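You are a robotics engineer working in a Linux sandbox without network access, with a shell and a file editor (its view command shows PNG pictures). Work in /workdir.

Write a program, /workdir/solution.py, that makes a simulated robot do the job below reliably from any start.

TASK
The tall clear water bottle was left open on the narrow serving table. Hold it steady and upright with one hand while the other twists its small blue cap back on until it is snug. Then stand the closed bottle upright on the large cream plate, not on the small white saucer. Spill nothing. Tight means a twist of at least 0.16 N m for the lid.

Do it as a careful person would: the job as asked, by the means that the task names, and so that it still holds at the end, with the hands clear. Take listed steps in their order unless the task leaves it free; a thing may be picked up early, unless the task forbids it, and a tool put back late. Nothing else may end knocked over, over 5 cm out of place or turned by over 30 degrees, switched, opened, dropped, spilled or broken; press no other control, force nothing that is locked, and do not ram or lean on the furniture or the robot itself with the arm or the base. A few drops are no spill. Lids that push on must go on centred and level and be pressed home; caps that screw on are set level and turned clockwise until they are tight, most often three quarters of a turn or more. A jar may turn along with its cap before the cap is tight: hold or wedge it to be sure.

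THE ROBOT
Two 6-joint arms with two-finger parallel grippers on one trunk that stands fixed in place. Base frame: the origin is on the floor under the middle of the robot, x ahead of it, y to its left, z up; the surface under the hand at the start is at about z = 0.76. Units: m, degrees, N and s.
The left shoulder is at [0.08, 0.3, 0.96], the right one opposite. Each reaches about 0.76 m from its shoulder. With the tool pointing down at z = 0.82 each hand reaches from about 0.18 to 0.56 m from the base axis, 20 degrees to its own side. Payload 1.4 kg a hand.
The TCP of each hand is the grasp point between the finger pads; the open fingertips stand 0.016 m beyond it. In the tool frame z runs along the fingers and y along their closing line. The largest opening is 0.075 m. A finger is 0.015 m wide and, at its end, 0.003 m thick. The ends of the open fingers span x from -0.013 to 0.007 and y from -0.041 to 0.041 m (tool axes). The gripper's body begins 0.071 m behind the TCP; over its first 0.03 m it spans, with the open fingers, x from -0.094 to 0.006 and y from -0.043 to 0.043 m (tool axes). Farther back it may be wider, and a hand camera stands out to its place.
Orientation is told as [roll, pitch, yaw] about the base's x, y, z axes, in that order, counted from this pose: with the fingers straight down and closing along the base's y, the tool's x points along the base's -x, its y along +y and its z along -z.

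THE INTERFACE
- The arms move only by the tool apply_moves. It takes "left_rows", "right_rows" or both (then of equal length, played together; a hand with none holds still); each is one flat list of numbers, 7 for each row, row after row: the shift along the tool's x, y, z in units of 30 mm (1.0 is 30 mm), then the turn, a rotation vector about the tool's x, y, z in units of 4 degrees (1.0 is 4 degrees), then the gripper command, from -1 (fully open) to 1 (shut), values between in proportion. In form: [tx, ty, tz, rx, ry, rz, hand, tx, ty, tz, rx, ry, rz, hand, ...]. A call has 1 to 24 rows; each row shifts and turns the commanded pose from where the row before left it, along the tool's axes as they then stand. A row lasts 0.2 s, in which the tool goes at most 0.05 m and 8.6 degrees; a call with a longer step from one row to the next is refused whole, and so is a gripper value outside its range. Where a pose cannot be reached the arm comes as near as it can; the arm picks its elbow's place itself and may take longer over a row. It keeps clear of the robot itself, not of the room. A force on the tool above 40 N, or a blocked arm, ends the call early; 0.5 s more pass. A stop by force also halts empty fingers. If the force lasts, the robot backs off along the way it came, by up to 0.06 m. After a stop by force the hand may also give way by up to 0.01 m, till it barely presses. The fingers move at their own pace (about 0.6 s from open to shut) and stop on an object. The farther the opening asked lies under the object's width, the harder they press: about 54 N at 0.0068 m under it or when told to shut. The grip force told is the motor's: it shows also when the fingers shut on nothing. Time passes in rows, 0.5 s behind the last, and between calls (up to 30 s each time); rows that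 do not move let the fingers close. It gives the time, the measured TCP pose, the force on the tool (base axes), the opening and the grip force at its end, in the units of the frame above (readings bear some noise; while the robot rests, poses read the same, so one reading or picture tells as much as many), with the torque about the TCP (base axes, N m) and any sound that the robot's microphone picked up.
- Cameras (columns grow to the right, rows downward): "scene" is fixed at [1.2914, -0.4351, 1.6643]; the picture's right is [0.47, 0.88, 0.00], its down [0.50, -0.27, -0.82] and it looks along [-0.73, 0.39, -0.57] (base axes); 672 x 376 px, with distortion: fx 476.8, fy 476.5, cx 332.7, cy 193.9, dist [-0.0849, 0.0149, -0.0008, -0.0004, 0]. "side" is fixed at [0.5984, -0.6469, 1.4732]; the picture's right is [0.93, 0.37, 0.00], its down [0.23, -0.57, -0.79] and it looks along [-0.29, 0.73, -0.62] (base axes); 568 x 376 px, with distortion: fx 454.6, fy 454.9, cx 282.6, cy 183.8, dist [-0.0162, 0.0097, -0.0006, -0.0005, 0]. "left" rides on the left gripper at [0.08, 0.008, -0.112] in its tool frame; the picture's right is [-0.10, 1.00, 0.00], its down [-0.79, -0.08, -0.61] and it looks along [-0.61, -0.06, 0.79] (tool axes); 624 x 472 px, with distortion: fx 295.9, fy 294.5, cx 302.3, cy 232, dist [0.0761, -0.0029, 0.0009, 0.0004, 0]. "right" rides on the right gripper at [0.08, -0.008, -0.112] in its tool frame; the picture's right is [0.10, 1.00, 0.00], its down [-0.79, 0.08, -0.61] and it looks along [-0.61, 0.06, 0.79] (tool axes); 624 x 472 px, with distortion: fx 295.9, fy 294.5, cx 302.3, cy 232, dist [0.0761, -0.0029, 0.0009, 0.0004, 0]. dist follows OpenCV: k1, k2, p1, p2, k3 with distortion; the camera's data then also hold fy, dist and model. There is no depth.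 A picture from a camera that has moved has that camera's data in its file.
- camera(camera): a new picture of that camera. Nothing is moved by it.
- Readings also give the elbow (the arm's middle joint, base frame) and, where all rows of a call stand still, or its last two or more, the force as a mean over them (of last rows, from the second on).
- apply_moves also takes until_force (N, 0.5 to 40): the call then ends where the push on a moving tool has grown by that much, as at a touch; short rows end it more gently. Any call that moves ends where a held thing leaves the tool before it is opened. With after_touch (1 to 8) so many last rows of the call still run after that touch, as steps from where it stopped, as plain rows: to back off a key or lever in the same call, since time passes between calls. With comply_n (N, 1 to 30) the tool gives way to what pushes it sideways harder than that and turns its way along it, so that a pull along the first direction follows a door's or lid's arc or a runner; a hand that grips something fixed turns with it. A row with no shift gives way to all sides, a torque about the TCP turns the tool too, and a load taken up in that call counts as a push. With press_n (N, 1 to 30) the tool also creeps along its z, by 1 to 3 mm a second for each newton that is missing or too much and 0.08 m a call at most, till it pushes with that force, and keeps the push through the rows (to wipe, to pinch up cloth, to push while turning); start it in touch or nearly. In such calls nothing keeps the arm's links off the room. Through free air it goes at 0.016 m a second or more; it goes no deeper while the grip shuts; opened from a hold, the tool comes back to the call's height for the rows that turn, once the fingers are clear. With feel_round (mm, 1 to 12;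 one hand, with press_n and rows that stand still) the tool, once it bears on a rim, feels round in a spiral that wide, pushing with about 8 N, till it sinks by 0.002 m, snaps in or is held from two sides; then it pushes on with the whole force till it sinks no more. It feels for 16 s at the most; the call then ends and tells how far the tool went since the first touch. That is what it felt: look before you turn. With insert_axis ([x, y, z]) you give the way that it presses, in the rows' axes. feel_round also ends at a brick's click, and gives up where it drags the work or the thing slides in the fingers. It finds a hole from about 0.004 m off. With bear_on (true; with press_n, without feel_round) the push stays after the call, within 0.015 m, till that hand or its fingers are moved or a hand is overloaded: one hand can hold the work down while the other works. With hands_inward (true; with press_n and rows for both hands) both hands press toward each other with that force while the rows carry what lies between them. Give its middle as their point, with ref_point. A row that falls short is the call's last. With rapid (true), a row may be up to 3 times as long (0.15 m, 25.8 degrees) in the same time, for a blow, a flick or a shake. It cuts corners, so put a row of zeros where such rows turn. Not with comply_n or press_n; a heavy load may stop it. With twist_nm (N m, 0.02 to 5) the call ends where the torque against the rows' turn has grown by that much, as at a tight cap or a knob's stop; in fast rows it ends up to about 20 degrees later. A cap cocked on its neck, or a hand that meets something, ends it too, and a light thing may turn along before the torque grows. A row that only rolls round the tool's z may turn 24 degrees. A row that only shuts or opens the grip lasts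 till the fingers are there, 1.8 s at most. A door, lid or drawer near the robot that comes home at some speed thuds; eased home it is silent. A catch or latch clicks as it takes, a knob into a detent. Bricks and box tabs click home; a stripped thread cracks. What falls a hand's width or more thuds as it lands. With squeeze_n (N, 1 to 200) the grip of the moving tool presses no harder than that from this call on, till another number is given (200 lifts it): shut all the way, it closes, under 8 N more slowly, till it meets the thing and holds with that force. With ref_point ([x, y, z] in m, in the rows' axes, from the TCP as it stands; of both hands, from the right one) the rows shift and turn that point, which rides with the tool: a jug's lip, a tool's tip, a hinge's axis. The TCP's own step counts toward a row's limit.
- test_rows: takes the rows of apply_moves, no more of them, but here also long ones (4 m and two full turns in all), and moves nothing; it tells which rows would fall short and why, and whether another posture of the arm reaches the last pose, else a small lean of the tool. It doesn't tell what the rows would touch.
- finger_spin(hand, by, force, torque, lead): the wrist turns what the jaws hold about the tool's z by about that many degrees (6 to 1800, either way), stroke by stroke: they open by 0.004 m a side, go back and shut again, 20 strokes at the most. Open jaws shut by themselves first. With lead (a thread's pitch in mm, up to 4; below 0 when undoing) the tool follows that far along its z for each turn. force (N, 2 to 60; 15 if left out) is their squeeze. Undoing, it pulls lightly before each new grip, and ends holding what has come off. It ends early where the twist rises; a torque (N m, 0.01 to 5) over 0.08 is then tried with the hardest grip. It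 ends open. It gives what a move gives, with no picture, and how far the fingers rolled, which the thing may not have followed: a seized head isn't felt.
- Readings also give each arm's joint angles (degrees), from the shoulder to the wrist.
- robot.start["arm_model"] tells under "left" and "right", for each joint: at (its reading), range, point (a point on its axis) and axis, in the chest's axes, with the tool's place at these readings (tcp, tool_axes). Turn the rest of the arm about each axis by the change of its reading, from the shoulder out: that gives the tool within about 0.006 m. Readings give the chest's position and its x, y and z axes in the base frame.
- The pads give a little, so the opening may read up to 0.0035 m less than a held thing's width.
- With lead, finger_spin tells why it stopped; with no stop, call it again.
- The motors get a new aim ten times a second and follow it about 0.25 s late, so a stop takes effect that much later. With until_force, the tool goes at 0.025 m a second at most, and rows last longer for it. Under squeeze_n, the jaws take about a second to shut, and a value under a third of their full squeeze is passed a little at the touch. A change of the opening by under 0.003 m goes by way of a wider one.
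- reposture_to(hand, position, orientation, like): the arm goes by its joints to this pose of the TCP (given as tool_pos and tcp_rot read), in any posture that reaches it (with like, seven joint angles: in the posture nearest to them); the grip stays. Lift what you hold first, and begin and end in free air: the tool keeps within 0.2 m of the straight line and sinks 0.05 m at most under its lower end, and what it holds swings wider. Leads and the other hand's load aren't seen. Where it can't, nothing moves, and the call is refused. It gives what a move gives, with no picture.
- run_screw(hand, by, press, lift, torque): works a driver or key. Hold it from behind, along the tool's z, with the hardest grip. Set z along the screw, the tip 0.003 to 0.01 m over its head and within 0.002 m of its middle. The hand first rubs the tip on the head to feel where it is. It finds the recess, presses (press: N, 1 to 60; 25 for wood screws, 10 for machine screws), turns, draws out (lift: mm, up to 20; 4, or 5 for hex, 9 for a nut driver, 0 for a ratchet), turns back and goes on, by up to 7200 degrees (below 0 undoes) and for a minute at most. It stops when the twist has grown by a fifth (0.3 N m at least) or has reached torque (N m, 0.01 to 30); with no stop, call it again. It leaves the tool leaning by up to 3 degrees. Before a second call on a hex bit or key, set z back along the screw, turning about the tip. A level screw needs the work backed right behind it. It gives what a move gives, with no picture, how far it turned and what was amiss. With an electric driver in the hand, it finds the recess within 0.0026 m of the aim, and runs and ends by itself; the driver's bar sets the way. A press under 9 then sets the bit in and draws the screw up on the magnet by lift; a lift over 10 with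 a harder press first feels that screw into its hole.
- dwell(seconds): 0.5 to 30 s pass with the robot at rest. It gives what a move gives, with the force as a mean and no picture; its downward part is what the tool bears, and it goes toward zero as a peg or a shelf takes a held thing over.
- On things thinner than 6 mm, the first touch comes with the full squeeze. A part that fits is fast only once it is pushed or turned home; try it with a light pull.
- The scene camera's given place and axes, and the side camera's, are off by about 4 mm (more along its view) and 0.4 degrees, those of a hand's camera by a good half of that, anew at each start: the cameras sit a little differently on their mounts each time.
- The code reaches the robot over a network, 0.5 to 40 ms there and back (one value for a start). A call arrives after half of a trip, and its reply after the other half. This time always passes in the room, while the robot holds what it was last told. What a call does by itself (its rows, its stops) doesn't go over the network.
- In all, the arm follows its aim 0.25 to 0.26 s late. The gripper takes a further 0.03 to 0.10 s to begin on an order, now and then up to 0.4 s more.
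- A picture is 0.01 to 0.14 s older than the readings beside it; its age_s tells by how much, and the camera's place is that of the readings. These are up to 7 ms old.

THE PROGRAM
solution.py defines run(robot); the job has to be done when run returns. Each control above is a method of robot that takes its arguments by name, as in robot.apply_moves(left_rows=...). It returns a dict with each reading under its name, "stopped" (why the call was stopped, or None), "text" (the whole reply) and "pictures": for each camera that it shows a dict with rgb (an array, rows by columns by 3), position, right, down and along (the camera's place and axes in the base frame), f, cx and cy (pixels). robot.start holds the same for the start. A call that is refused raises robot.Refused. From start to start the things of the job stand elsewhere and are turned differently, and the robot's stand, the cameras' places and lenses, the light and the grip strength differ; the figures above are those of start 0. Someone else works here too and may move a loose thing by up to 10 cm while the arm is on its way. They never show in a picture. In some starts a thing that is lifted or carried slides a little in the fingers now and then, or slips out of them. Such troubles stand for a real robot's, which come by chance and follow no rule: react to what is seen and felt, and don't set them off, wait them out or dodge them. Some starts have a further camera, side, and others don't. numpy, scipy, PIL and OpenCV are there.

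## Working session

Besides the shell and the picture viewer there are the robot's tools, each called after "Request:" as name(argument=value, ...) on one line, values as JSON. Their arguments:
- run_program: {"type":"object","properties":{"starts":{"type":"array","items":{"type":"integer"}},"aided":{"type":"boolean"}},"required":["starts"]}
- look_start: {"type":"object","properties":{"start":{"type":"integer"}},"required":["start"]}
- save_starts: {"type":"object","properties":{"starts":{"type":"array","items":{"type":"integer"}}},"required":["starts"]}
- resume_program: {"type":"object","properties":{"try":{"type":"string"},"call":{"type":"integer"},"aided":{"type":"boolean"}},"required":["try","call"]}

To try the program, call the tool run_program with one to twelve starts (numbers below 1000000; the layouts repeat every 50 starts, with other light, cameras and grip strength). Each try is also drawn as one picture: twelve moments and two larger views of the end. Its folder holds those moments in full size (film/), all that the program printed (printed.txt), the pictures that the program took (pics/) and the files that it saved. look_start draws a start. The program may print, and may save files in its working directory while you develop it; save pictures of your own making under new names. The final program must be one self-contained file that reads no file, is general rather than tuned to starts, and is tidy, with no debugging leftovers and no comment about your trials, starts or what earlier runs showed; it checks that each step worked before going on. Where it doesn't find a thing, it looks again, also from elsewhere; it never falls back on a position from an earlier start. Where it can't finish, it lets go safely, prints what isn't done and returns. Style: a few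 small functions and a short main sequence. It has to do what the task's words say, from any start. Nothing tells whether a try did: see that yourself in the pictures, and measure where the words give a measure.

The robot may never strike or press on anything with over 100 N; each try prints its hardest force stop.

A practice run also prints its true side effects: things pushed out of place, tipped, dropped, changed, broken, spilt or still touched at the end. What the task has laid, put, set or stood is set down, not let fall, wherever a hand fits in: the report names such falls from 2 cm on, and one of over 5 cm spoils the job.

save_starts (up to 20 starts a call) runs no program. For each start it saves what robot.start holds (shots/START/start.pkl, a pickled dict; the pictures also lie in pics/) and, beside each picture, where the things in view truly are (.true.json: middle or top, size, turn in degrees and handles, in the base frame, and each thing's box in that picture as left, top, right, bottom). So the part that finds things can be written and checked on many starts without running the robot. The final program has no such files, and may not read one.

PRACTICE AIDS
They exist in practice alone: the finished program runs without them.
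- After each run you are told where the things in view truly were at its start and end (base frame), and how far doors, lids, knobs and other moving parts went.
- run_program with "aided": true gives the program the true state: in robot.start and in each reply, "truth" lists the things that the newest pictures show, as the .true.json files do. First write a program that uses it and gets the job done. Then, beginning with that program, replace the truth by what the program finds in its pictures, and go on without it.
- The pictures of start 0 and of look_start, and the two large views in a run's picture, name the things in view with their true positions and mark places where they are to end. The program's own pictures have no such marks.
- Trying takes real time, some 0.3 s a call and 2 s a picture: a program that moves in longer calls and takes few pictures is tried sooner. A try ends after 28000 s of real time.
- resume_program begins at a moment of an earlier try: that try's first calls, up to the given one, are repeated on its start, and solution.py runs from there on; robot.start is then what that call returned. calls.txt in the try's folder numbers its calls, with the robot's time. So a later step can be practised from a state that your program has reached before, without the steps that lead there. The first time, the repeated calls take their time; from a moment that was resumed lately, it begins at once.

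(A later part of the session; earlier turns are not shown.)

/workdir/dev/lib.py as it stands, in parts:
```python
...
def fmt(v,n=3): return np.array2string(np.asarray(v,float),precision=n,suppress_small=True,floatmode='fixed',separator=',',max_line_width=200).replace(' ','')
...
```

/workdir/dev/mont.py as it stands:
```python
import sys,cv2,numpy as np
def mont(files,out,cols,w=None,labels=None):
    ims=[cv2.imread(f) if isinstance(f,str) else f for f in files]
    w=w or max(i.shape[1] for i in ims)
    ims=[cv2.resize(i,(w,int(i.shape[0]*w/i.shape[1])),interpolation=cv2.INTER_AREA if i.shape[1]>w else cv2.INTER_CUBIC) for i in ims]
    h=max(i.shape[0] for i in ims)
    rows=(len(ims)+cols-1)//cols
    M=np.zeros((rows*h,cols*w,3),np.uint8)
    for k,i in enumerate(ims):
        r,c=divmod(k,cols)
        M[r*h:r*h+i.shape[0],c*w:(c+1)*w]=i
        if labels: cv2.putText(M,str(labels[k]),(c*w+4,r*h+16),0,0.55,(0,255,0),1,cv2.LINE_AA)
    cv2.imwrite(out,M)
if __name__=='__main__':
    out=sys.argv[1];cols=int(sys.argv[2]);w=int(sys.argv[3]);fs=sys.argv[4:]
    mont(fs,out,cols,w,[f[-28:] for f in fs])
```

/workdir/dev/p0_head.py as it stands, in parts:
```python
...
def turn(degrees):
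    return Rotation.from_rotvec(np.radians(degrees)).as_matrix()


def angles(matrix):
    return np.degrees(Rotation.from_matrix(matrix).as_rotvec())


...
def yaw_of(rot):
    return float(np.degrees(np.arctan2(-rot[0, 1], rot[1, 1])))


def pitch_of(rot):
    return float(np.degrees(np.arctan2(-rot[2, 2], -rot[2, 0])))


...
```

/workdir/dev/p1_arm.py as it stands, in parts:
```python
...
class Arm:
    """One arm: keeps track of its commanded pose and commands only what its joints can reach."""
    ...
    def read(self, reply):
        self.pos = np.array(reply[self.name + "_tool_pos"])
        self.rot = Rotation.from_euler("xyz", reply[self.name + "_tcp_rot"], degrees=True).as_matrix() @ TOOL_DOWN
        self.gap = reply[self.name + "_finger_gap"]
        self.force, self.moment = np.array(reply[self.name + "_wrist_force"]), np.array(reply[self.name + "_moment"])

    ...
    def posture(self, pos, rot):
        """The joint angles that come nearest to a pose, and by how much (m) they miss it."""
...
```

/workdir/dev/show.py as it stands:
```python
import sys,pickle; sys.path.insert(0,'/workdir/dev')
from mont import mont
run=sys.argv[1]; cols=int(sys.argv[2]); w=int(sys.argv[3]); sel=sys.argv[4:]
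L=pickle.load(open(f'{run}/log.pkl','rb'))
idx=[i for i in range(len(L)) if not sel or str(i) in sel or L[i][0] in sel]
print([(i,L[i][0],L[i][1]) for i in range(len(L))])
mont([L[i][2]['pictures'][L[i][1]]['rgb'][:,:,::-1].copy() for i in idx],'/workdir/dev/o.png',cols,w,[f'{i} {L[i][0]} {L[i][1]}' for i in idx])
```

View /workdir/runs/046_start206/film.png

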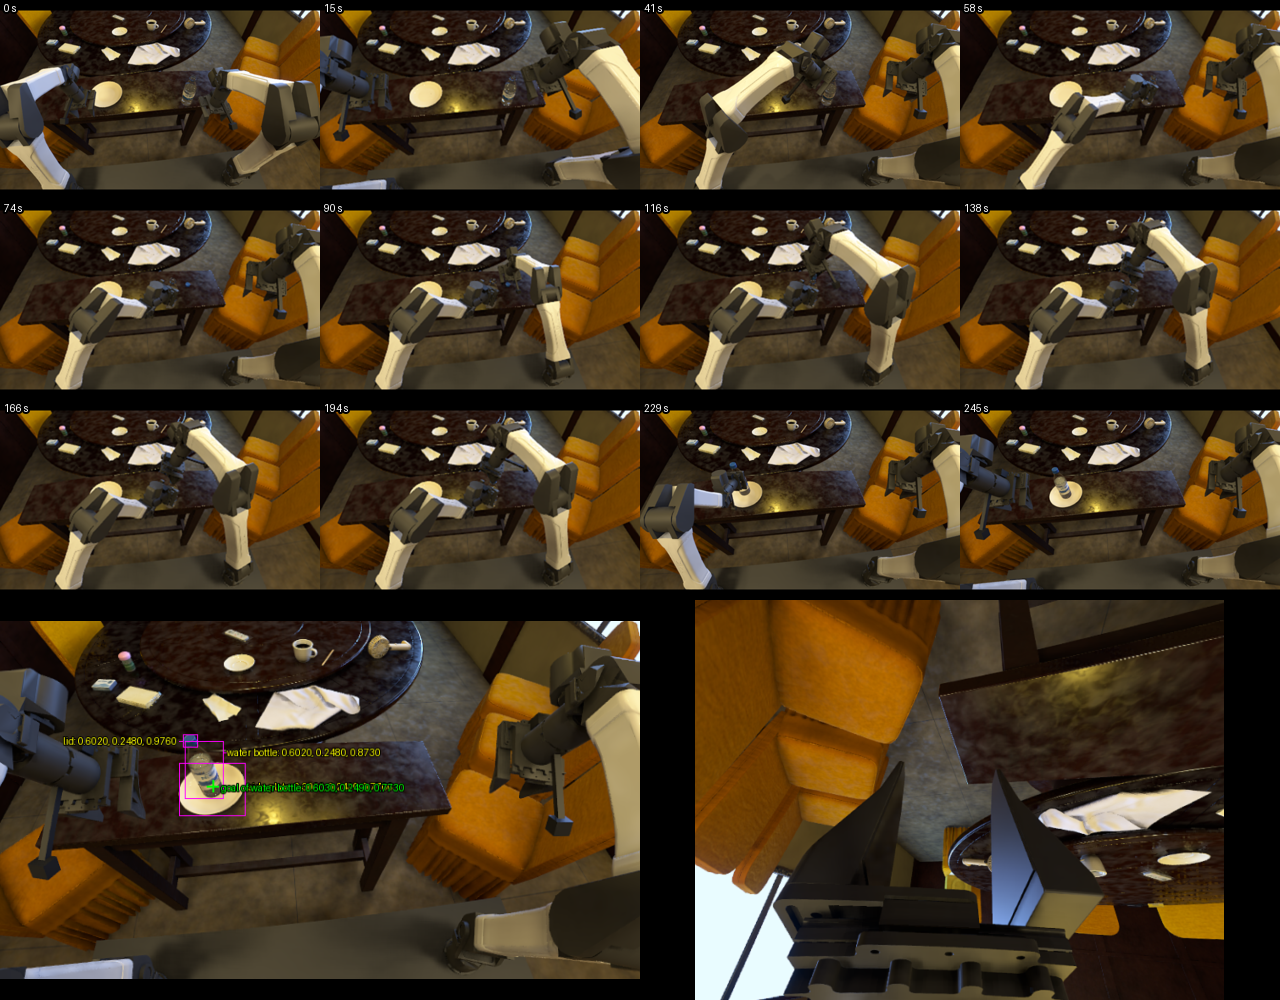

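```bash
cd /workdir/dev; cat > t46.py <<'E'
from lib import *
run,a,b=sys.argv[1],int(sys.argv[2]),int(sys.argv[3])
C,st=pickle.load(open(f'../runs/{run}/calls.pkl','rb'))
class R: start=st
arm=Arm(R,'right'); aim,rot=arm.pos,arm.rot
for n,who,name,k,r in C:
    if 'right_rows' not in k: continue
    for row in np.reshape(k['right_rows'],(-1,7)):
        aim=aim+rot@row[:3]*.03; rot=rot@turn(row[3:6]*4)
    arm.read(r)
    if a<=n<=b: print(n,who,len(k['right_rows'])//7,'pos',fmt(arm.pos*1e3,0),f"y{yaw_of(arm.rot):.1f} p{pitch_of(arm.rot):.1f}",'lag',fmt((aim-arm.pos)*1e3,0),fmt(angles(rot@arm.rot.T),1),'j',fmt(np.delete(r['right_joint angles'],2),1),'cmd',fmt(arm.posture(aim,rot)[0]-np.delete(r['right_joint angles'],2),1),(r['stopped'] or '')[:30])
    if r['stopped']: aim,rot=arm.pos,arm.rot
E
python t46.py 046_start196 114 153; echo;  python t46.py 046_start224 101 172;  python show.py ../runs/046_start224 4 400 26 27 28 30 31 34 35 38 > /dev/null
```

```text
114 land 2 pos [411.,97.,997.] y48.0 p40.1 lag [1.,-2.,-11.] [-0.5,-0.1,0.1] j [48.5,22.9,84.9,22.3,90.1,0.6] cmd [-0.1,0.3,1.8,-1.8,0.2,-0.5] 
116 swing 1 pos [412.,98.,997.] y48.4 p39.7 lag [0.,-3.,-13.] [-0.6,0.4,-0.3] j [48.5,22.9,85.2,21.6,90.1,0.2] cmd [-0.1,0.3,1.9,-1.5,0.2,-0.1] 
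117 stroke 1 pos [411.,98.,998.] y48.5 p39.6 lag [1.,0.,-1.] [-0.0,0.1,-0.1] j [48.6,22.8,85.1,21.7,90.1,0.0] cmd [-0.1,0.1,-0.1,0.0,-0.0,0.1] 
118 stroke 1 pos [411.,98.,998.] y48.5 p39.6 lag [1.,-0.,-1.] [0.0,0.2,-0.1] j [48.6,22.8,85.1,21.7,90.1,0.0] cmd [-0.1,0.1,-0.1,0.0,-0.0,0.1] 
119 regrip 1 pos [409.,98.,1006.] y48.7 p41.4 lag [1.,-1.,-5.] [-0.5,0.3,-0.2] j [48.7,23.6,81.2,26.6,90.0,0.1] cmd [-0.1,0.4,0.1,0.1,0.1,-0.0] 
120 swing 10 pos [420.,97.,1012.] y108.3 p41.4 lag [-2.,-2.,-11.] [-1.3,1.8,0.3] j [38.4,54.0,24.6,78.4,45.8,-61.5] cmd [-0.2,2.4,-2.6,2.7,-0.2,-0.4] 
122 regrip 4 pos [435.,106.,1008.] y107.8 p40.0 lag [-12.,-10.,1.] [-2.2,2.8,-0.2] j [38.0,56.4,21.9,75.6,45.4,-61.0] cmd [-0.1,-0.8,0.1,4.2,0.1,0.1] 
123 regrip 1 pos [434.,105.,1009.] y107.5 p40.0 lag [-21.,-18.,1.] [-3.7,4.7,-0.1] j [38.0,56.4,21.6,75.9,45.6,-60.8] cmd [-0.1,-1.3,0.4,6.9,-0.1,-0.0] 
124 regrip 1 pos [428.,101.,1013.] y107.4 p40.4 lag [-22.,-20.,-3.] [-4.4,5.6,0.0] j [38.0,55.2,22.5,77.2,45.6,-60.5] cmd [-0.1,-0.9,0.4,7.8,-0.0,-0.3] 
125 regrip 1 pos [428.,101.,1019.] y107.5 p40.1 lag [-26.,-22.,-12.] [-5.8,7.4,-0.2] j [38.0,54.4,22.9,76.9,45.5,-60.7] cmd [-0.1,-0.8,2.2,8.1,0.1,-0.0] 
127 regrip 7 pos [434.,105.,998.] y108.1 p40.4 lag [-10.,-9.,1.] [-2.0,2.2,0.0] j [37.9,57.0,22.8,75.9,45.3,-61.5] cmd [-0.0,-0.2,-0.8,4.1,0.2,-0.3] 
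128 regrip 1 pos [435.,106.,1006.] y108.1 p39.9 lag [-19.,-18.,-6.] [-4.5,5.0,-0.1] j [37.9,56.6,22.0,75.6,45.2,-61.7] cmd [-0.1,-0.3,0.0,7.1,0.4,-0.3] 
129 regrip 1 pos [433.,104.,1000.] y108.3 p40.6 lag [-26.,-23.,-5.] [-5.6,6.5,-0.3] j [37.9,57.0,22.3,76.4,45.4,-62.0] cmd [-0.2,-1.1,1.1,8.6,0.4,-0.1] 
130 regrip 1 pos [417.,90.,995.] y108.1 p42.4 lag [-17.,-16.,-2.] [-3.7,4.3,-0.2] j [37.9,54.2,27.4,78.9,45.6,-61.6] cmd [-0.2,-0.4,-0.0,6.1,0.3,-0.1] 
131 back_off 1 pos [417.,90.,996.] y108.1 p42.3 lag [-17.,-16.,-2.] [-3.8,4.3,-0.2] j [37.9,54.2,27.3,78.9,45.6,-61.6] cmd [-0.2,-0.4,0.1,6.1,0.3,-0.1] 
132 park 3 pos [412.,87.,1017.] y106.9 p41.8 lag [-18.,-15.,1.] [-3.3,3.9,-0.1] j [38.0,51.3,27.9,79.3,45.8,-59.9] cmd [-0.0,-1.0,0.4,5.7,0.1,-0.0] 
133 park 5 pos [388.,71.,1030.] y105.1 p60.3 lag [-10.,-10.,-1.] [-2.3,1.5,-0.1] j [45.2,44.5,31.9,82.5,67.6,-57.4] cmd [0.2,-1.0,1.2,2.5,0.7,0.1] 
134 park 24 pos [309.,-377.,1080.] y-15.1 p69.4 lag [-4.,-1.,-2.] [0.1,0.3,-0.6] j [-17.4,-7.5,88.2,78.7,89.2,-2.1] cmd [-0.4,-0.5,0.8,-0.0,0.1,0.2] 
135 park 3 pos [297.,-384.,1081.] y-19.8 p69.9 lag [-2.,-1.,-1.] [0.0,0.1,-0.2] j [-19.6,-8.9,89.0,79.8,90.1,0.2] cmd [-0.4,-0.3,0.5,-0.1,-0.1,-0.2] 
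136 tighten_cap 24 pos [447.,-54.,1053.] y32.1 p49.2 lag [4.,3.,-1.] [0.2,-0.7,0.4] j [32.5,14.7,78.0,46.5,90.1,0.4] cmd [0.0,0.5,-0.2,-0.9,-0.1,-0.4] 
137 tighten_cap 11 pos [408.,93.,1045.] y48.3 p42.7 lag [2.,3.,-1.] [0.5,-0.5,0.3] j [48.5,24.5,70.1,38.1,90.2,0.2] cmd [0.1,0.1,0.5,-1.3,-0.2,-0.2] 
138 tighten_cap 1 pos [411.,97.,1048.] y48.5 p41.4 lag [-0.,2.,-5.] [-0.1,0.0,0.3] j [48.5,24.5,70.2,36.7,90.0,0.0] cmd [0.2,0.3,0.6,-0.8,-0.1,-0.1] 
139 tighten_cap 1 pos [410.,98.,1045.] y48.7 p41.5 lag [-0.,1.,-6.] [-0.4,0.2,0.2] j [48.7,24.5,70.7,36.3,90.0,0.0] cmd [0.0,0.3,0.6,-0.5,-0.1,-0.2] 
140 tighten_cap 1 pos [410.,98.,1045.] y48.6 p41.6 lag [-0.,0.,-6.] [-0.6,0.3,0.2] j [48.6,24.5,70.9,36.2,90.0,0.1] cmd [0.1,0.4,0.4,-0.1,-0.1,-0.2] 
142 regrip 5 pos [412.,99.,1008.] y48.4 p41.7 lag [0.,0.,-6.] [-0.3,0.1,0.2] j [48.5,24.5,79.0,28.2,90.0,0.1] cmd [0.0,0.3,0.8,-0.8,-0.1,-0.2] 
143 swing 10 pos [421.,98.,1008.] y108.3 p41.5 lag [-2.,-2.,-7.] [-0.9,1.5,0.1] j [38.4,54.6,24.2,78.3,45.9,-61.4] cmd [-0.1,1.8,-2.2,2.2,-0.3,-0.2] 
145 regrip 4 pos [433.,109.,1009.] y107.5 p39.8 lag [-11.,-9.,-3.] [-2.3,2.7,0.0] j [38.4,56.7,21.2,75.5,45.6,-60.2] cmd [-0.0,-0.7,0.8,3.4,0.1,-0.1] 
146 regrip 1 pos [425.,104.,999.] y107.6 p41.0 lag [-12.,-11.,6.] [-1.9,2.1,0.0] j [38.5,56.6,23.0,77.0,45.6,-60.2] cmd [-0.1,-0.8,-1.0,4.7,0.2,-0.2] 
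147 regrip 1 pos [426.,104.,1007.] y107.5 p40.5 lag [-16.,-14.,4.] [-2.8,3.0,0.0] j [38.4,55.7,23.0,76.7,45.6,-60.2] cmd [-0.0,-0.7,-1.0,6.0,0.2,-0.2] 
148 regrip 1 pos [430.,107.,1021.] y107.5 p39.5 lag [-23.,-19.,-10.] [-5.3,6.0,-0.0] j [38.4,55.2,21.4,76.0,45.6,-60.2] cmd [-0.0,-0.3,0.6,7.8,0.3,-0.2] 
150 regrip 5 pos [430.,108.,997.] y107.8 p40.7 lag [-10.,-7.,4.] [-1.4,1.6,0.2] j [38.5,57.3,22.3,76.1,45.7,-60.5] cmd [0.1,-0.7,-0.3,3.1,0.0,-0.1] 
151 regrip 1 pos [425.,103.,1000.] y107.8 p41.1 lag [-12.,-7.,4.] [-1.7,2.0,0.3] j [38.5,56.0,23.7,77.0,45.7,-60.5] cmd [0.2,-0.1,-1.7,4.5,0.0,-0.2] 
152 regrip 1 pos [425.,105.,1009.] y107.9 p40.6 lag [-15.,-11.,-3.] [-3.0,3.5,0.4] j [38.6,55.6,22.8,76.9,45.7,-60.5] cmd [0.2,0.1,-0.8,5.5,0.1,-0.2] 
153 regrip 1 pos [429.,109.,1017.] y108.1 p39.7 lag [-23.,-17.,-18.] [-5.7,6.7,0.2] j [38.6,55.4,21.8,75.8,45.6,-60.8] cmd [0.2,0.8,0.2,7.9,0.2,-0.1] 

101 land 2 pos [493.,99.,971.] y43.7 p40.1 lag [-1.,-2.,-14.] [-1.1,1.3,-0.0] j [42.5,37.6,68.4,24.1,89.1,-0.9] cmd [-0.1,1.2,0.3,0.3,-0.1,0.0] 
103 swing 2 pos [492.,99.,971.] y34.0 p39.7 lag [-1.,-1.,-16.] [-0.6,2.1,-1.4] j [44.6,37.7,68.4,24.1,98.4,6.3] cmd [0.0,1.7,-0.5,1.0,0.5,1.8] 
104 stroke 1 pos [492.,99.,972.] y34.4 p39.7 lag [0.,-0.,-1.] [0.2,0.1,-0.4] j [44.6,37.6,68.4,24.2,98.4,5.9] cmd [0.0,0.1,-0.1,-0.0,0.1,0.4] 
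105 stroke 1 pos [492.,99.,972.] y34.3 p39.6 lag [0.,-0.,-1.] [0.2,0.2,-0.3] j [44.7,37.6,68.4,24.1,98.6,6.0] cmd [-0.1,0.1,-0.1,0.1,-0.1,0.3] 
106 regrip 1 pos [487.,95.,976.] y34.5 p41.8 lag [2.,1.,-0.] [0.2,0.4,-0.2] j [44.5,37.7,65.9,28.6,97.6,6.4] cmd [-0.2,0.8,-1.3,0.7,-0.2,0.3] 
107 swing 9 pos [493.,90.,975.] y87.4 p42.9 lag [3.,2.,1.] [0.9,-0.4,0.2] j [34.7,58.5,25.7,62.8,54.2,-41.6] cmd [-0.1,0.7,-1.1,-0.4,-0.6,0.0] 
109 regrip 5 pos [492.,91.,963.] y87.4 p40.5 lag [-7.,-3.,-9.] [-1.4,2.7,0.2] j [34.8,48.7,48.4,46.2,54.2,-41.5] cmd [0.1,0.8,-0.4,2.4,-0.4,0.2] 
110 regrip 1 pos [487.,86.,953.] y87.4 p41.7 lag [-9.,-2.,-6.] [-1.2,3.1,0.3] j [34.8,48.5,50.2,46.4,54.2,-41.5] cmd [0.1,1.2,-1.8,3.5,-0.8,0.3] 
111 regrip 1 pos [486.,86.,953.] y87.5 p42.1 lag [-10.,-2.,-5.] [-1.0,3.2,0.3] j [34.9,49.2,48.6,48.0,54.2,-41.5] cmd [0.1,1.2,-1.7,3.5,-1.0,0.5] 
112 regrip 1 pos [485.,86.,954.] y87.5 p42.4 lag [-10.,-1.,-5.] [-0.6,3.3,0.4] j [34.9,49.7,47.4,49.2,54.2,-41.5] cmd [0.1,0.8,-0.9,2.8,-1.3,0.6] 
114 back_off 1 pos [485.,86.,954.] y87.5 p42.4 lag [-10.,-1.,-5.] [-0.6,3.3,0.4] j [34.9,49.7,47.4,49.3,54.2,-41.5] cmd [0.1,0.8,-0.9,2.7,-1.3,0.6] 
115 park 3 pos [477.,82.,980.] y87.7 p43.8 lag [-2.,4.,-1.] [0.6,1.1,0.1] j [34.9,52.4,35.4,60.9,53.9,-41.6] cmd [0.1,1.0,-1.3,0.5,-1.0,0.7] 
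116 park 5 pos [442.,58.,1015.] y85.9 p59.1 lag [-2.,1.,4.] [-0.0,-0.1,0.3] j [40.6,49.9,26.3,77.7,71.9,-42.5] cmd [0.2,1.7,-4.3,2.6,0.1,-0.2] 
117 park 23 pos [298.,-386.,1080.] y-19.3 p69.5 lag [-4.,0.,-0.] [0.2,0.5,-0.7] j [-19.9,-8.9,89.5,79.0,89.8,-0.5] cmd [-0.1,-0.3,0.0,0.7,0.2,0.5] 
118 tighten_cap 24 pos [501.,-98.,1036.] y25.0 p50.4 lag [3.,3.,0.] [0.1,-0.4,-0.1] j [24.5,21.7,72.2,46.6,89.7,-0.3] cmd [0.3,0.5,-0.7,-0.4,0.3,0.3] 
119 tighten_cap 13 pos [489.,92.,1020.] y42.5 p42.2 lag [1.,4.,-2.] [0.1,-0.2,0.1] j [42.4,38.7,54.0,39.4,89.9,0.0] cmd [0.2,0.6,-0.4,-0.3,0.1,0.0] 
120 tighten_cap 1 pos [490.,95.,1020.] y42.6 p41.8 lag [0.,3.,-3.] [-0.1,0.0,0.1] j [42.6,39.1,53.7,39.0,89.9,0.0] cmd [0.2,0.7,-0.5,-0.1,0.2,0.0] 
121 tighten_cap 1 pos [490.,96.,1020.] y42.7 p41.7 lag [1.,2.,-5.] [-0.2,0.2,-0.0] j [42.7,39.0,53.8,38.8,90.0,0.0] cmd [0.1,0.8,-0.5,0.1,0.1,0.0] 
122 tighten_cap 1 pos [490.,96.,1020.] y42.7 p41.6 lag [1.,2.,-6.] [-0.4,0.4,-0.1] j [42.6,39.0,53.9,38.7,90.0,0.0] cmd [0.1,1.0,-0.6,0.3,0.1,0.1] 
124 regrip 5 pos [487.,92.,969.] y42.6 p42.9 lag [-1.,1.,7.] [0.6,-0.7,0.1] j [42.5,37.5,67.2,28.2,90.0,0.0] cmd [0.1,-0.7,0.2,-0.4,-0.0,-0.0] 
125 swing 7 pos [492.,89.,975.] y87.4 p42.5 lag [-0.,1.,1.] [0.5,-0.1,0.2] j [34.7,55.6,31.5,59.4,54.1,-41.5] cmd [-0.1,-0.1,0.2,-0.3,-0.5,-0.1] 
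127 regrip 3 pos [490.,89.,956.] y87.5 p42.9 lag [-0.,3.,8.] [0.9,-0.7,0.1] j [34.8,53.2,40.3,53.7,54.1,-41.4] cmd [0.2,-0.2,-1.0,0.1,-0.3,0.2] 
128 regrip 1 pos [490.,91.,963.] y87.3 p42.0 lag [-1.,2.,8.] [0.6,-0.4,0.4] j [34.9,52.7,40.0,53.2,54.0,-41.0] cmd [0.2,0.1,-1.6,0.8,-0.4,-0.0] 
129 regrip 1 pos [490.,91.,963.] y87.4 p42.1 lag [-1.,3.,8.] [0.7,-0.3,0.5] j [34.9,52.7,39.9,53.4,54.0,-41.2] cmd [0.2,0.2,-2.0,1.0,-0.5,0.0] 
131 regrip 2 pos [492.,94.,973.] y87.4 p42.5 lag [1.,4.,2.] [0.5,-0.6,0.2] j [35.1,58.3,26.7,61.6,54.0,-41.0] cmd [0.2,1.3,-2.8,0.7,0.0,0.1] 
132 regrip 1 pos [495.,98.,975.] y87.6 p41.9 lag [-1.,3.,3.] [0.3,-0.3,0.2] j [35.2,59.8,23.8,62.1,54.0,-40.9] cmd [0.3,0.7,-1.8,0.5,0.0,0.2] 
133 regrip 1 pos [494.,99.,973.] y87.6 p41.9 lag [-1.,2.,5.] [0.2,-0.3,0.1] j [35.3,59.7,24.4,61.7,54.0,-40.8] cmd [0.3,0.4,-1.7,0.8,0.0,0.1] 
134 regrip 1 pos [494.,98.,973.] y87.5 p42.0 lag [-2.,3.,7.] [0.2,-0.5,0.2] j [35.3,58.9,26.0,61.0,53.9,-40.9] cmd [0.3,1.2,-3.8,2.0,0.2,0.2] 
136 regrip 1 pos [494.,98.,972.] y87.5 p42.1 lag [0.,2.,4.] [0.3,-0.3,-0.1] j [35.3,59.1,25.6,61.2,54.0,-40.8] cmd [0.1,1.5,-3.6,1.5,0.1,0.3] 
137 regrip 1 pos [494.,99.,978.] y87.3 p41.4 lag [0.,3.,2.] [-0.0,-0.2,-0.0] j [35.3,58.2,26.4,60.2,54.0,-40.3] cmd [0.3,2.1,-4.4,2.2,0.2,0.1] 
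138 regrip 1 pos [494.,101.,981.] y87.4 p41.1 lag [-1.,2.,-3.] [-0.5,0.3,-0.1] j [35.4,58.2,25.8,60.3,54.0,-40.3] cmd [0.3,2.2,-3.8,2.1,0.3,0.1] 
139 regrip 1 pos [493.,99.,974.] y87.2 p42.2 lag [1.,3.,-0.] [0.2,-0.5,0.1] j [35.4,60.7,22.1,63.3,54.2,-40.4] cmd [0.3,0.1,-0.1,-0.7,0.2,0.1] 
141 regrip 1 pos [496.,98.,971.] y87.3 p41.5 lag [-2.,0.,-0.] [-0.5,0.5,0.3] j [35.2,56.9,30.5,57.6,54.0,-40.6] cmd [0.1,1.4,-2.9,2.3,0.0,-0.2] 
142 regrip 1 pos [491.,96.,964.] y87.5 p43.2 lag [0.,3.,7.] [0.8,-1.2,0.3] j [35.3,60.0,25.1,62.5,54.0,-40.8] cmd [0.2,-0.9,0.7,-1.0,0.0,-0.2] 
143 regrip 1 pos [494.,99.,972.] y87.6 p41.7 lag [-0.,1.,4.] [0.2,-0.3,0.3] j [35.4,57.4,29.2,58.6,54.0,-40.9] cmd [0.1,0.7,-2.3,1.4,0.0,-0.1] 
144 regrip 1 pos [492.,97.,971.] y87.6 p42.2 lag [1.,3.,5.] [0.4,-0.7,0.3] j [35.3,58.3,27.5,60.5,54.0,-40.9] cmd [0.2,0.5,-1.8,0.4,-0.0,-0.1] 
145 regrip 1 pos [496.,99.,981.] y87.3 p41.0 lag [-3.,1.,-5.] [-0.7,1.0,0.6] j [35.2,56.6,29.2,58.2,54.1,-40.7] cmd [0.3,2.2,-3.5,2.7,-0.1,-0.3] 
146 swing 9 pos [487.,98.,972.] y33.5 p42.2 lag [1.,8.,2.] [1.9,0.6,-0.9] j [45.5,39.2,64.1,29.9,100.5,6.5] cmd [0.2,1.2,-2.1,0.2,-0.5,2.0] 
147 stroke 1 pos [488.,97.,972.] y33.6 p42.3 lag [-1.,2.,-0.] [0.3,0.1,-0.1] j [45.4,39.1,64.1,29.9,100.5,6.1] cmd [0.1,0.2,-0.1,-0.1,-0.1,0.3] 
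148 stroke 1 pos [486.,96.,969.] y33.7 p42.6 lag [1.,2.,3.] [0.5,-0.2,-0.2] j [45.4,39.1,64.8,29.6,100.3,6.0] cmd [0.1,0.2,-0.8,0.2,0.1,0.4] 
149 regrip 2 pos [488.,101.,982.] y33.9 p42.0 lag [2.,2.,1.] [0.4,0.3,-0.1] j [45.0,39.3,61.8,31.4,98.5,7.1] cmd [-0.1,0.7,-1.4,0.7,-0.2,0.5] 
150 swing 9 pos [490.,95.,981.] y87.0 p42.5 lag [3.,2.,1.] [0.8,-0.6,0.4] j [35.4,58.8,24.0,63.2,54.5,-40.3] cmd [-0.2,1.2,-2.0,0.1,-0.5,-0.4] 
152 regrip 5 pos [488.,91.,966.] y87.7 p40.6 lag [-3.,-4.,-6.] [-1.4,1.6,-0.1] j [34.9,49.1,46.8,48.0,53.5,-41.1] cmd [-0.1,0.9,-1.2,2.5,0.2,-0.3] 
153 regrip 1 pos [482.,85.,959.] y87.6 p42.4 lag [1.,-1.,-5.] [-0.6,0.7,-0.1] j [34.8,49.3,46.8,50.6,53.8,-41.4] cmd [-0.1,1.1,-1.4,1.2,0.0,-0.1] 
154 regrip 1 pos [483.,85.,959.] y87.6 p42.6 lag [3.,0.,-4.] [-0.1,0.2,-0.0] j [34.8,50.0,45.3,51.6,53.8,-41.4] cmd [-0.1,1.0,-0.9,0.2,-0.0,-0.1] 
155 regrip 1 pos [484.,86.,960.] y87.5 p42.4 lag [3.,1.,-4.] [0.1,-0.1,-0.0] j [34.8,50.0,45.5,51.1,53.8,-41.4] cmd [-0.1,1.1,-1.1,0.0,-0.1,-0.1] 
157 regrip 5 pos [491.,94.,964.] y87.7 p43.2 lag [4.,5.,9.] [1.2,-1.6,-0.2] j [35.1,60.1,25.1,62.7,53.8,-41.3] cmd [0.2,0.9,-3.1,-0.0,0.2,0.5] 
158 regrip 1 pos [501.,102.,985.] y87.2 p40.0 lag [-3.,2.,-5.] [-0.9,0.7,0.1] j [35.1,58.3,25.8,58.7,53.8,-40.5] cmd [0.4,2.2,-3.8,2.6,0.4,0.1] 
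159 regrip 1 pos [493.,99.,968.] y87.3 p42.1 lag [1.,3.,2.] [-0.2,-0.4,0.2] j [35.3,58.3,28.4,59.3,54.0,-40.5] cmd [0.4,2.9,-6.4,3.3,0.4,-0.1] 
160 regrip 1 pos [495.,100.,971.] y87.6 p42.0 lag [-0.,2.,2.] [0.0,-0.5,0.0] j [35.3,60.2,23.9,61.7,54.0,-40.8] cmd [0.4,0.7,-1.9,0.7,0.4,0.1] 
162 regrip 1 pos [494.,98.,966.] y87.4 p42.5 lag [1.,3.,8.] [0.6,-0.7,0.2] j [35.2,59.6,25.8,61.1,54.1,-40.8] cmd [0.2,1.2,-3.8,1.7,-0.0,0.1] 
163 regrip 1 pos [495.,99.,977.] y87.3 p41.7 lag [-1.,2.,3.] [0.3,-0.4,0.2] j [35.3,59.9,23.1,62.1,54.1,-40.6] cmd [0.2,0.3,-1.1,0.3,-0.0,0.1] 
164 regrip 1 pos [494.,99.,975.] y87.6 p41.9 lag [-1.,3.,3.] [0.4,-0.4,0.1] j [35.3,60.0,23.5,62.1,54.1,-40.8] cmd [0.3,0.5,-1.5,0.3,-0.1,0.2] 
165 regrip 1 pos [493.,98.,966.] y87.6 p42.6 lag [1.,5.,11.] [1.1,-1.3,0.1] j [35.4,60.1,24.9,61.7,54.1,-40.7] cmd [0.3,0.4,-2.9,0.6,-0.0,0.2] 
167 regrip 1 pos [494.,97.,967.] y87.3 p42.4 lag [1.,2.,10.] [0.7,-0.8,0.1] j [35.2,58.8,27.2,60.3,54.1,-40.7] cmd [0.1,1.7,-5.2,2.5,-0.1,0.1] 
168 regrip 1 pos [495.,98.,983.] y87.2 p41.2 lag [-0.,3.,2.] [0.1,0.0,0.1] j [35.2,58.3,25.4,60.9,54.1,-40.7] cmd [0.2,1.5,-3.4,1.6,-0.1,0.3] 
169 regrip 1 pos [494.,98.,976.] y87.4 p41.7 lag [-0.,3.,3.] [0.3,-0.3,0.1] j [35.3,58.9,25.4,61.0,54.1,-40.6] cmd [0.2,1.4,-3.4,1.4,-0.1,0.2] 
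170 regrip 1 pos [494.,98.,977.] y87.4 p41.7 lag [-0.,3.,4.] [0.4,-0.3,0.0] j [35.3,58.8,25.4,61.0,54.1,-40.6] cmd [0.2,1.5,-3.4,1.3,-0.1,0.3] 
171 regrip 1 pos [496.,102.,985.] y87.5 p40.4 lag [-2.,-0.,-4.] [-0.9,0.9,-0.1] j [35.4,58.4,25.1,59.9,53.8,-40.4] cmd [0.1,1.9,-3.1,2.4,0.2,0.1] 
172 swing 9 pos [488.,100.,979.] y32.9 p41.7 lag [-0.,8.,-1.] [1.7,0.5,-0.3] j [45.7,39.4,62.5,30.7,101.1,7.0] cmd [0.2,0.9,-1.2,-0.2,-0.8,1.5] 
```

View /workdir/dev/o.png

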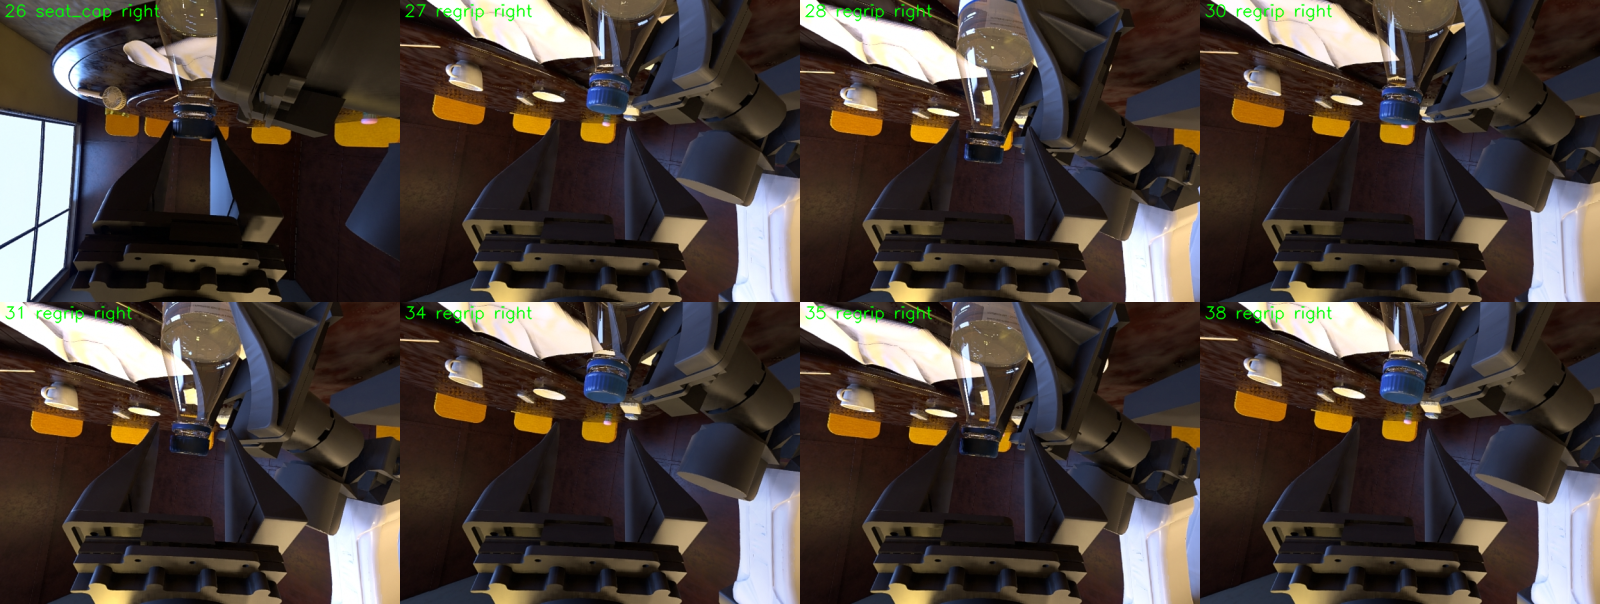

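```bash
cd /workdir/dev; ls; wc -l p*.py dbg.py; cat p0_head.py p1_arm.py
```

```text
b.png
bak1
bak2
bak3
base0.py
build.sh
crop.py
dbg.py
e1.py
e10.py
e11.py
e2.py
e3.py
e4.py
e5.py
e6.py
e7.py
e8.py
e9.py
f1.py
geo.py
grid.py
kin.py
lib.py
m1.py
m2.py
mont.py
o.png
o2.png
p0_head.py
p1_arm.py
p2_see.py
p3_job.py
p3_old.py
rect.py
sc0.png
sc1.png
sc2.png
sd0.png
show.py
sight.pkl
t1.py
t10.py
t11.py
t12.py
t13.py
t14.py
t15.py
t16.py
t2.py
t20.py
t21.py
t22.py
t23.py
t24.py
t25.py
t26.py
t27.py
t28.py
t29.py
t3.py
t30.py
t31.py
t32.py
t33.py
t34.py
t35.py
t36.py
t37.py
t38.py
t39.py
t4.py
t40.py
t41.py
t42.py
t43.py
t44.py
t45.py
t46.py
t5.py
t6.py
t7.py
t8.py
t9.py
v1.py
x_hop.py
x_side.py
x_test.py
   56 p0_head.py
  129 p1_arm.py
  196 p2_see.py
  557 p3_job.py
  365 p3_old.py
   48 dbg.py
 1351 total
"""Screw the cap onto the open water bottle, then stand the bottle on the large plate."""
from functools import lru_cache

import cv2
import numpy as np
from scipy.optimize import least_squares
from scipy.spatial.transform import Rotation

UP = np.array([0.0, 0.0, 1.0])
TOOL_DOWN = np.diag([-1.0, 1.0, -1.0])
TABLE = 0.76
JOINT_STIFFNESS = np.array([80, 80, 80, 10, 10, 10])


class Trouble(Exception):
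    """A step that did not work."""


# ---------------------------------------------------------------- geometry

def unit(v):
    return v / (np.linalg.norm(v, axis=-1, keepdims=True) + 1e-12)


def turn(degrees):
    return Rotation.from_rotvec(np.radians(degrees)).as_matrix()


def angles(matrix):
    return np.degrees(Rotation.from_matrix(matrix).as_rotvec())


def facing(yaw, pitch):
    """Tool axes with the fingers heading along yaw and pointing pitch degrees below level."""
    return turn(yaw * UP) @ turn([0, pitch - 90, 0]) @ TOOL_DOWN


def yaw_of(rot):
    return float(np.degrees(np.arctan2(-rot[0, 1], rot[1, 1])))


def pitch_of(rot):
    return float(np.degrees(np.arctan2(-rot[2, 2], -rot[2, 0])))


def heading(yaw):
    return turn(yaw * UP)[:, 0]


def at_height(p, z):
    return np.array([p[0], p[1], z])


def apart(a, b):
    return float(np.hypot(a[0] - b[0], a[1] - b[1]))


# ---------------------------------------------------------------- moving

class Arm:
    """One arm: keeps track of its commanded pose and commands only what its joints can reach."""

    def __init__(self, robot, name):
        self.robot, self.name, self.grip, self.load = robot, name, -1.0, 0.0
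        self.first_height, self.grip_height, self.slips, self.pitch, self.picked_at = 0.0, 0.0, 0, 90, None
        model, chest = robot.start["arm_model"][name], np.array(robot.start["chest position"])
        joints = [i for i, axis in enumerate(model["axis"]) if any(axis)]
        self.zero, limits, points, axes = (np.array(model[key], float)[joints] for key in ("at", "range", "point", "axis"))
        self.limits = np.array([limits[:, 0] + [3, 3, 20, 3, 3, 3], limits[:, 1] - 3])
        self.points, self.axes = points + chest, unit(axes)
        self.tcp_zero = model["tcp"] + chest
        self.rot_zero = Rotation.from_matrix(np.transpose(model["tool_axes"])).as_matrix()
        self.base = at_height(self.points[0], 0)
        self.read(robot.start)
        self.aim, self.aim_rot = self.goal, self.goal_rot = self.pos, self.rot

    def read(self, reply):
        self.pos = np.array(reply[self.name + "_tool_pos"])
        self.rot = Rotation.from_euler("xyz", reply[self.name + "_tcp_rot"], degrees=True).as_matrix() @ TOOL_DOWN
        self.gap = reply[self.name + "_finger_gap"]
        self.force, self.moment = np.array(reply[self.name + "_wrist_force"]), np.array(reply[self.name + "_moment"])

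    def bearing(self, p):
        return float(np.degrees(np.arctan2(p[1] - self.base[1], p[0] - self.base[0])))

    def polar(self, radius, yaw, z):
        return self.base + radius * heading(yaw) + z * UP

    def chain(self, joints):
        """Tool position, tool axes and Jacobian at these joint angles."""
        rot, shift, points, axes = np.eye(3), np.zeros(3), [], []
        for point, axis, step in zip(self.points, self.axes, turn(self.axes * (joints - self.zero)[:, None])):
            points.append(rot @ point + shift)
            axes.append(rot @ axis)
            rot, shift = rot @ step, shift + rot @ (point - step @ point)
        tcp = rot @ self.tcp_zero + shift
        return tcp, rot @ self.rot_zero, np.c_[np.cross(axes, tcp - np.array(points)), axes].T

    def posture(self, pos, rot):
        """The joint angles that come nearest to a pose, and by how much (m) they miss it."""
        weights = np.array([1, 1, 1, 0.3, 0.3, 0.3])

        def miss(joints):
            reached, reached_rot, _ = self.chain(joints)
            return weights * np.r_[reached - pos, np.radians(angles(reached_rot @ rot.T))]

        swing = self.zero[0] + self.axes[0, 2] * (self.bearing(pos) - self.bearing(self.tcp_zero))
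        fit = least_squares(miss, np.clip([swing, 35, 105, 0, 90, 0], *self.limits), bounds=self.limits, max_nfev=30,
                            jac=lambda joints: np.radians(weights[:, None] * self.chain(joints)[2]), gtol=1e-10)
        return fit.x, np.linalg.norm(fit.fun)

    def reaches(self, pos, rot, spare=4):
        joints, miss = self.posture(pos, rot)
        return miss < 0.001 and np.abs(self.limits - joints).min() > spare

    def play(self, poses, **options):
        """Command a list of poses, one a row. Returns why the robot stopped early, or None."""
        for first in range(0, len(poses), 24):
            rows, aim, aim_rot = [], self.aim, self.aim_rot
            for pos, rot in poses[first:first + 24]:
                pos, rot, _ = self.chain(self.posture(pos, rot)[0])
                rows += [*(aim_rot.T @ (pos - aim) / 0.03), *(angles(aim_rot.T @ rot) / 4), self.grip]
                aim, aim_rot = pos, rot
            reply = self.robot.apply_moves(**{self.name + "_rows": [float(v) for v in rows]}, **options)
            self.read(reply)
            if reply["stopped"] or "out of reach" in reply["text"]:
                self.aim, self.aim_rot = self.pos, self.rot
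                return reply["stopped"]
            self.aim, self.aim_rot = aim, aim_rot
        return None

    def arc(self, pos, rot, to_pos, to_rot):
        """The way between two poses round the arm's base: its length, its turn and the pose at a share of it."""
        begin, end = (np.array([apart(p, self.base), self.bearing(p), p[2]]) for p in (pos, to_pos))
        swing = end[1] - begin[1]
        twist = angles(rot.T @ turn(-swing * UP) @ to_rot)
        return (np.linalg.norm((end - begin) * [1, np.radians(max(begin[0], end[0])), 1]),
                np.linalg.norm(rot @ twist + swing * UP),
                lambda share: (self.polar(*(begin + share * (end - begin))), turn(share * swing * UP) @ rot @ turn(share * twist)))

    def glide(self, pos, rot, speed=0.15, **options):
        """Ease the commanded pose to a new one."""
        length, degrees, along = self.arc(self.aim, self.aim_rot, pos, rot)
        count = int(1 + 1.5 * max(length / speed / 0.2, degrees / 7))
        t = np.arange(1, count + 1) / count
        return self.play([along(share) for share in t * t * (3 - 2 * t)], **options)

    def braced(self, pos, rot, load):
        """What to command so that the soft joints, giving way under a load (N), bring the tool to a pose."""
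        jacobian = self.chain(self.posture(pos, rot)[0])[2]
        sag = jacobian @ (jacobian[2] * load / JOINT_STIFFNESS)
        return pos + sag[:3], turn(np.degrees(sag[3:])) @ rot

    def bear(self, poses, load):
        """Go through poses with a load in the hand: pull a little harder than it needs, then leave a part of it to friction."""
        rows = [(self.aim, self.aim_rot)]
        for pos, rot in poses:
            length, _, along = self.arc(*rows[-1], *self.braced(pos, rot, 1.25 * load))
            rows += [along(share) for share in np.linspace(0, 1, int(length / 0.035) + 4)[1:]]
        self.goal, self.goal_rot, self.load = pos, rot, load
        return self.play(rows[1:] + [rows[-1], self.braced(pos, rot, 0.75 * load)])

    def move(self, pos, rot=None, **options):
        self.goal, self.goal_rot = pos, self.goal_rot if rot is None else rot
        if stop := self.glide(self.goal, self.goal_rot, **options):
            raise Trouble(stop)

    def reach(self, pos, rot=None, **options):
        """Go to a pose in free air and work off what friction has left of the way."""
        self.move(pos, rot, **options)
        for _ in range(3):
            shift, twist = pos - self.pos, angles(self.goal_rot @ self.rot.T)
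            if np.linalg.norm(shift) < 0.0012 and np.linalg.norm(twist) < 0.7:
                break
            self.glide(self.aim + 0.8 * shift, turn(0.7 * twist) @ self.aim_rot)
        if np.linalg.norm(pos - self.pos) > 0.012:
            raise Trouble(f"the {self.name} hand did not get to its place")

    def fingers(self, grip, **options):
        self.grip = grip
        self.play([(self.aim, self.aim_rot)], **options)

    def look(self):
        return View(self.robot.camera(camera=self.name)["pictures"][self.name])
```

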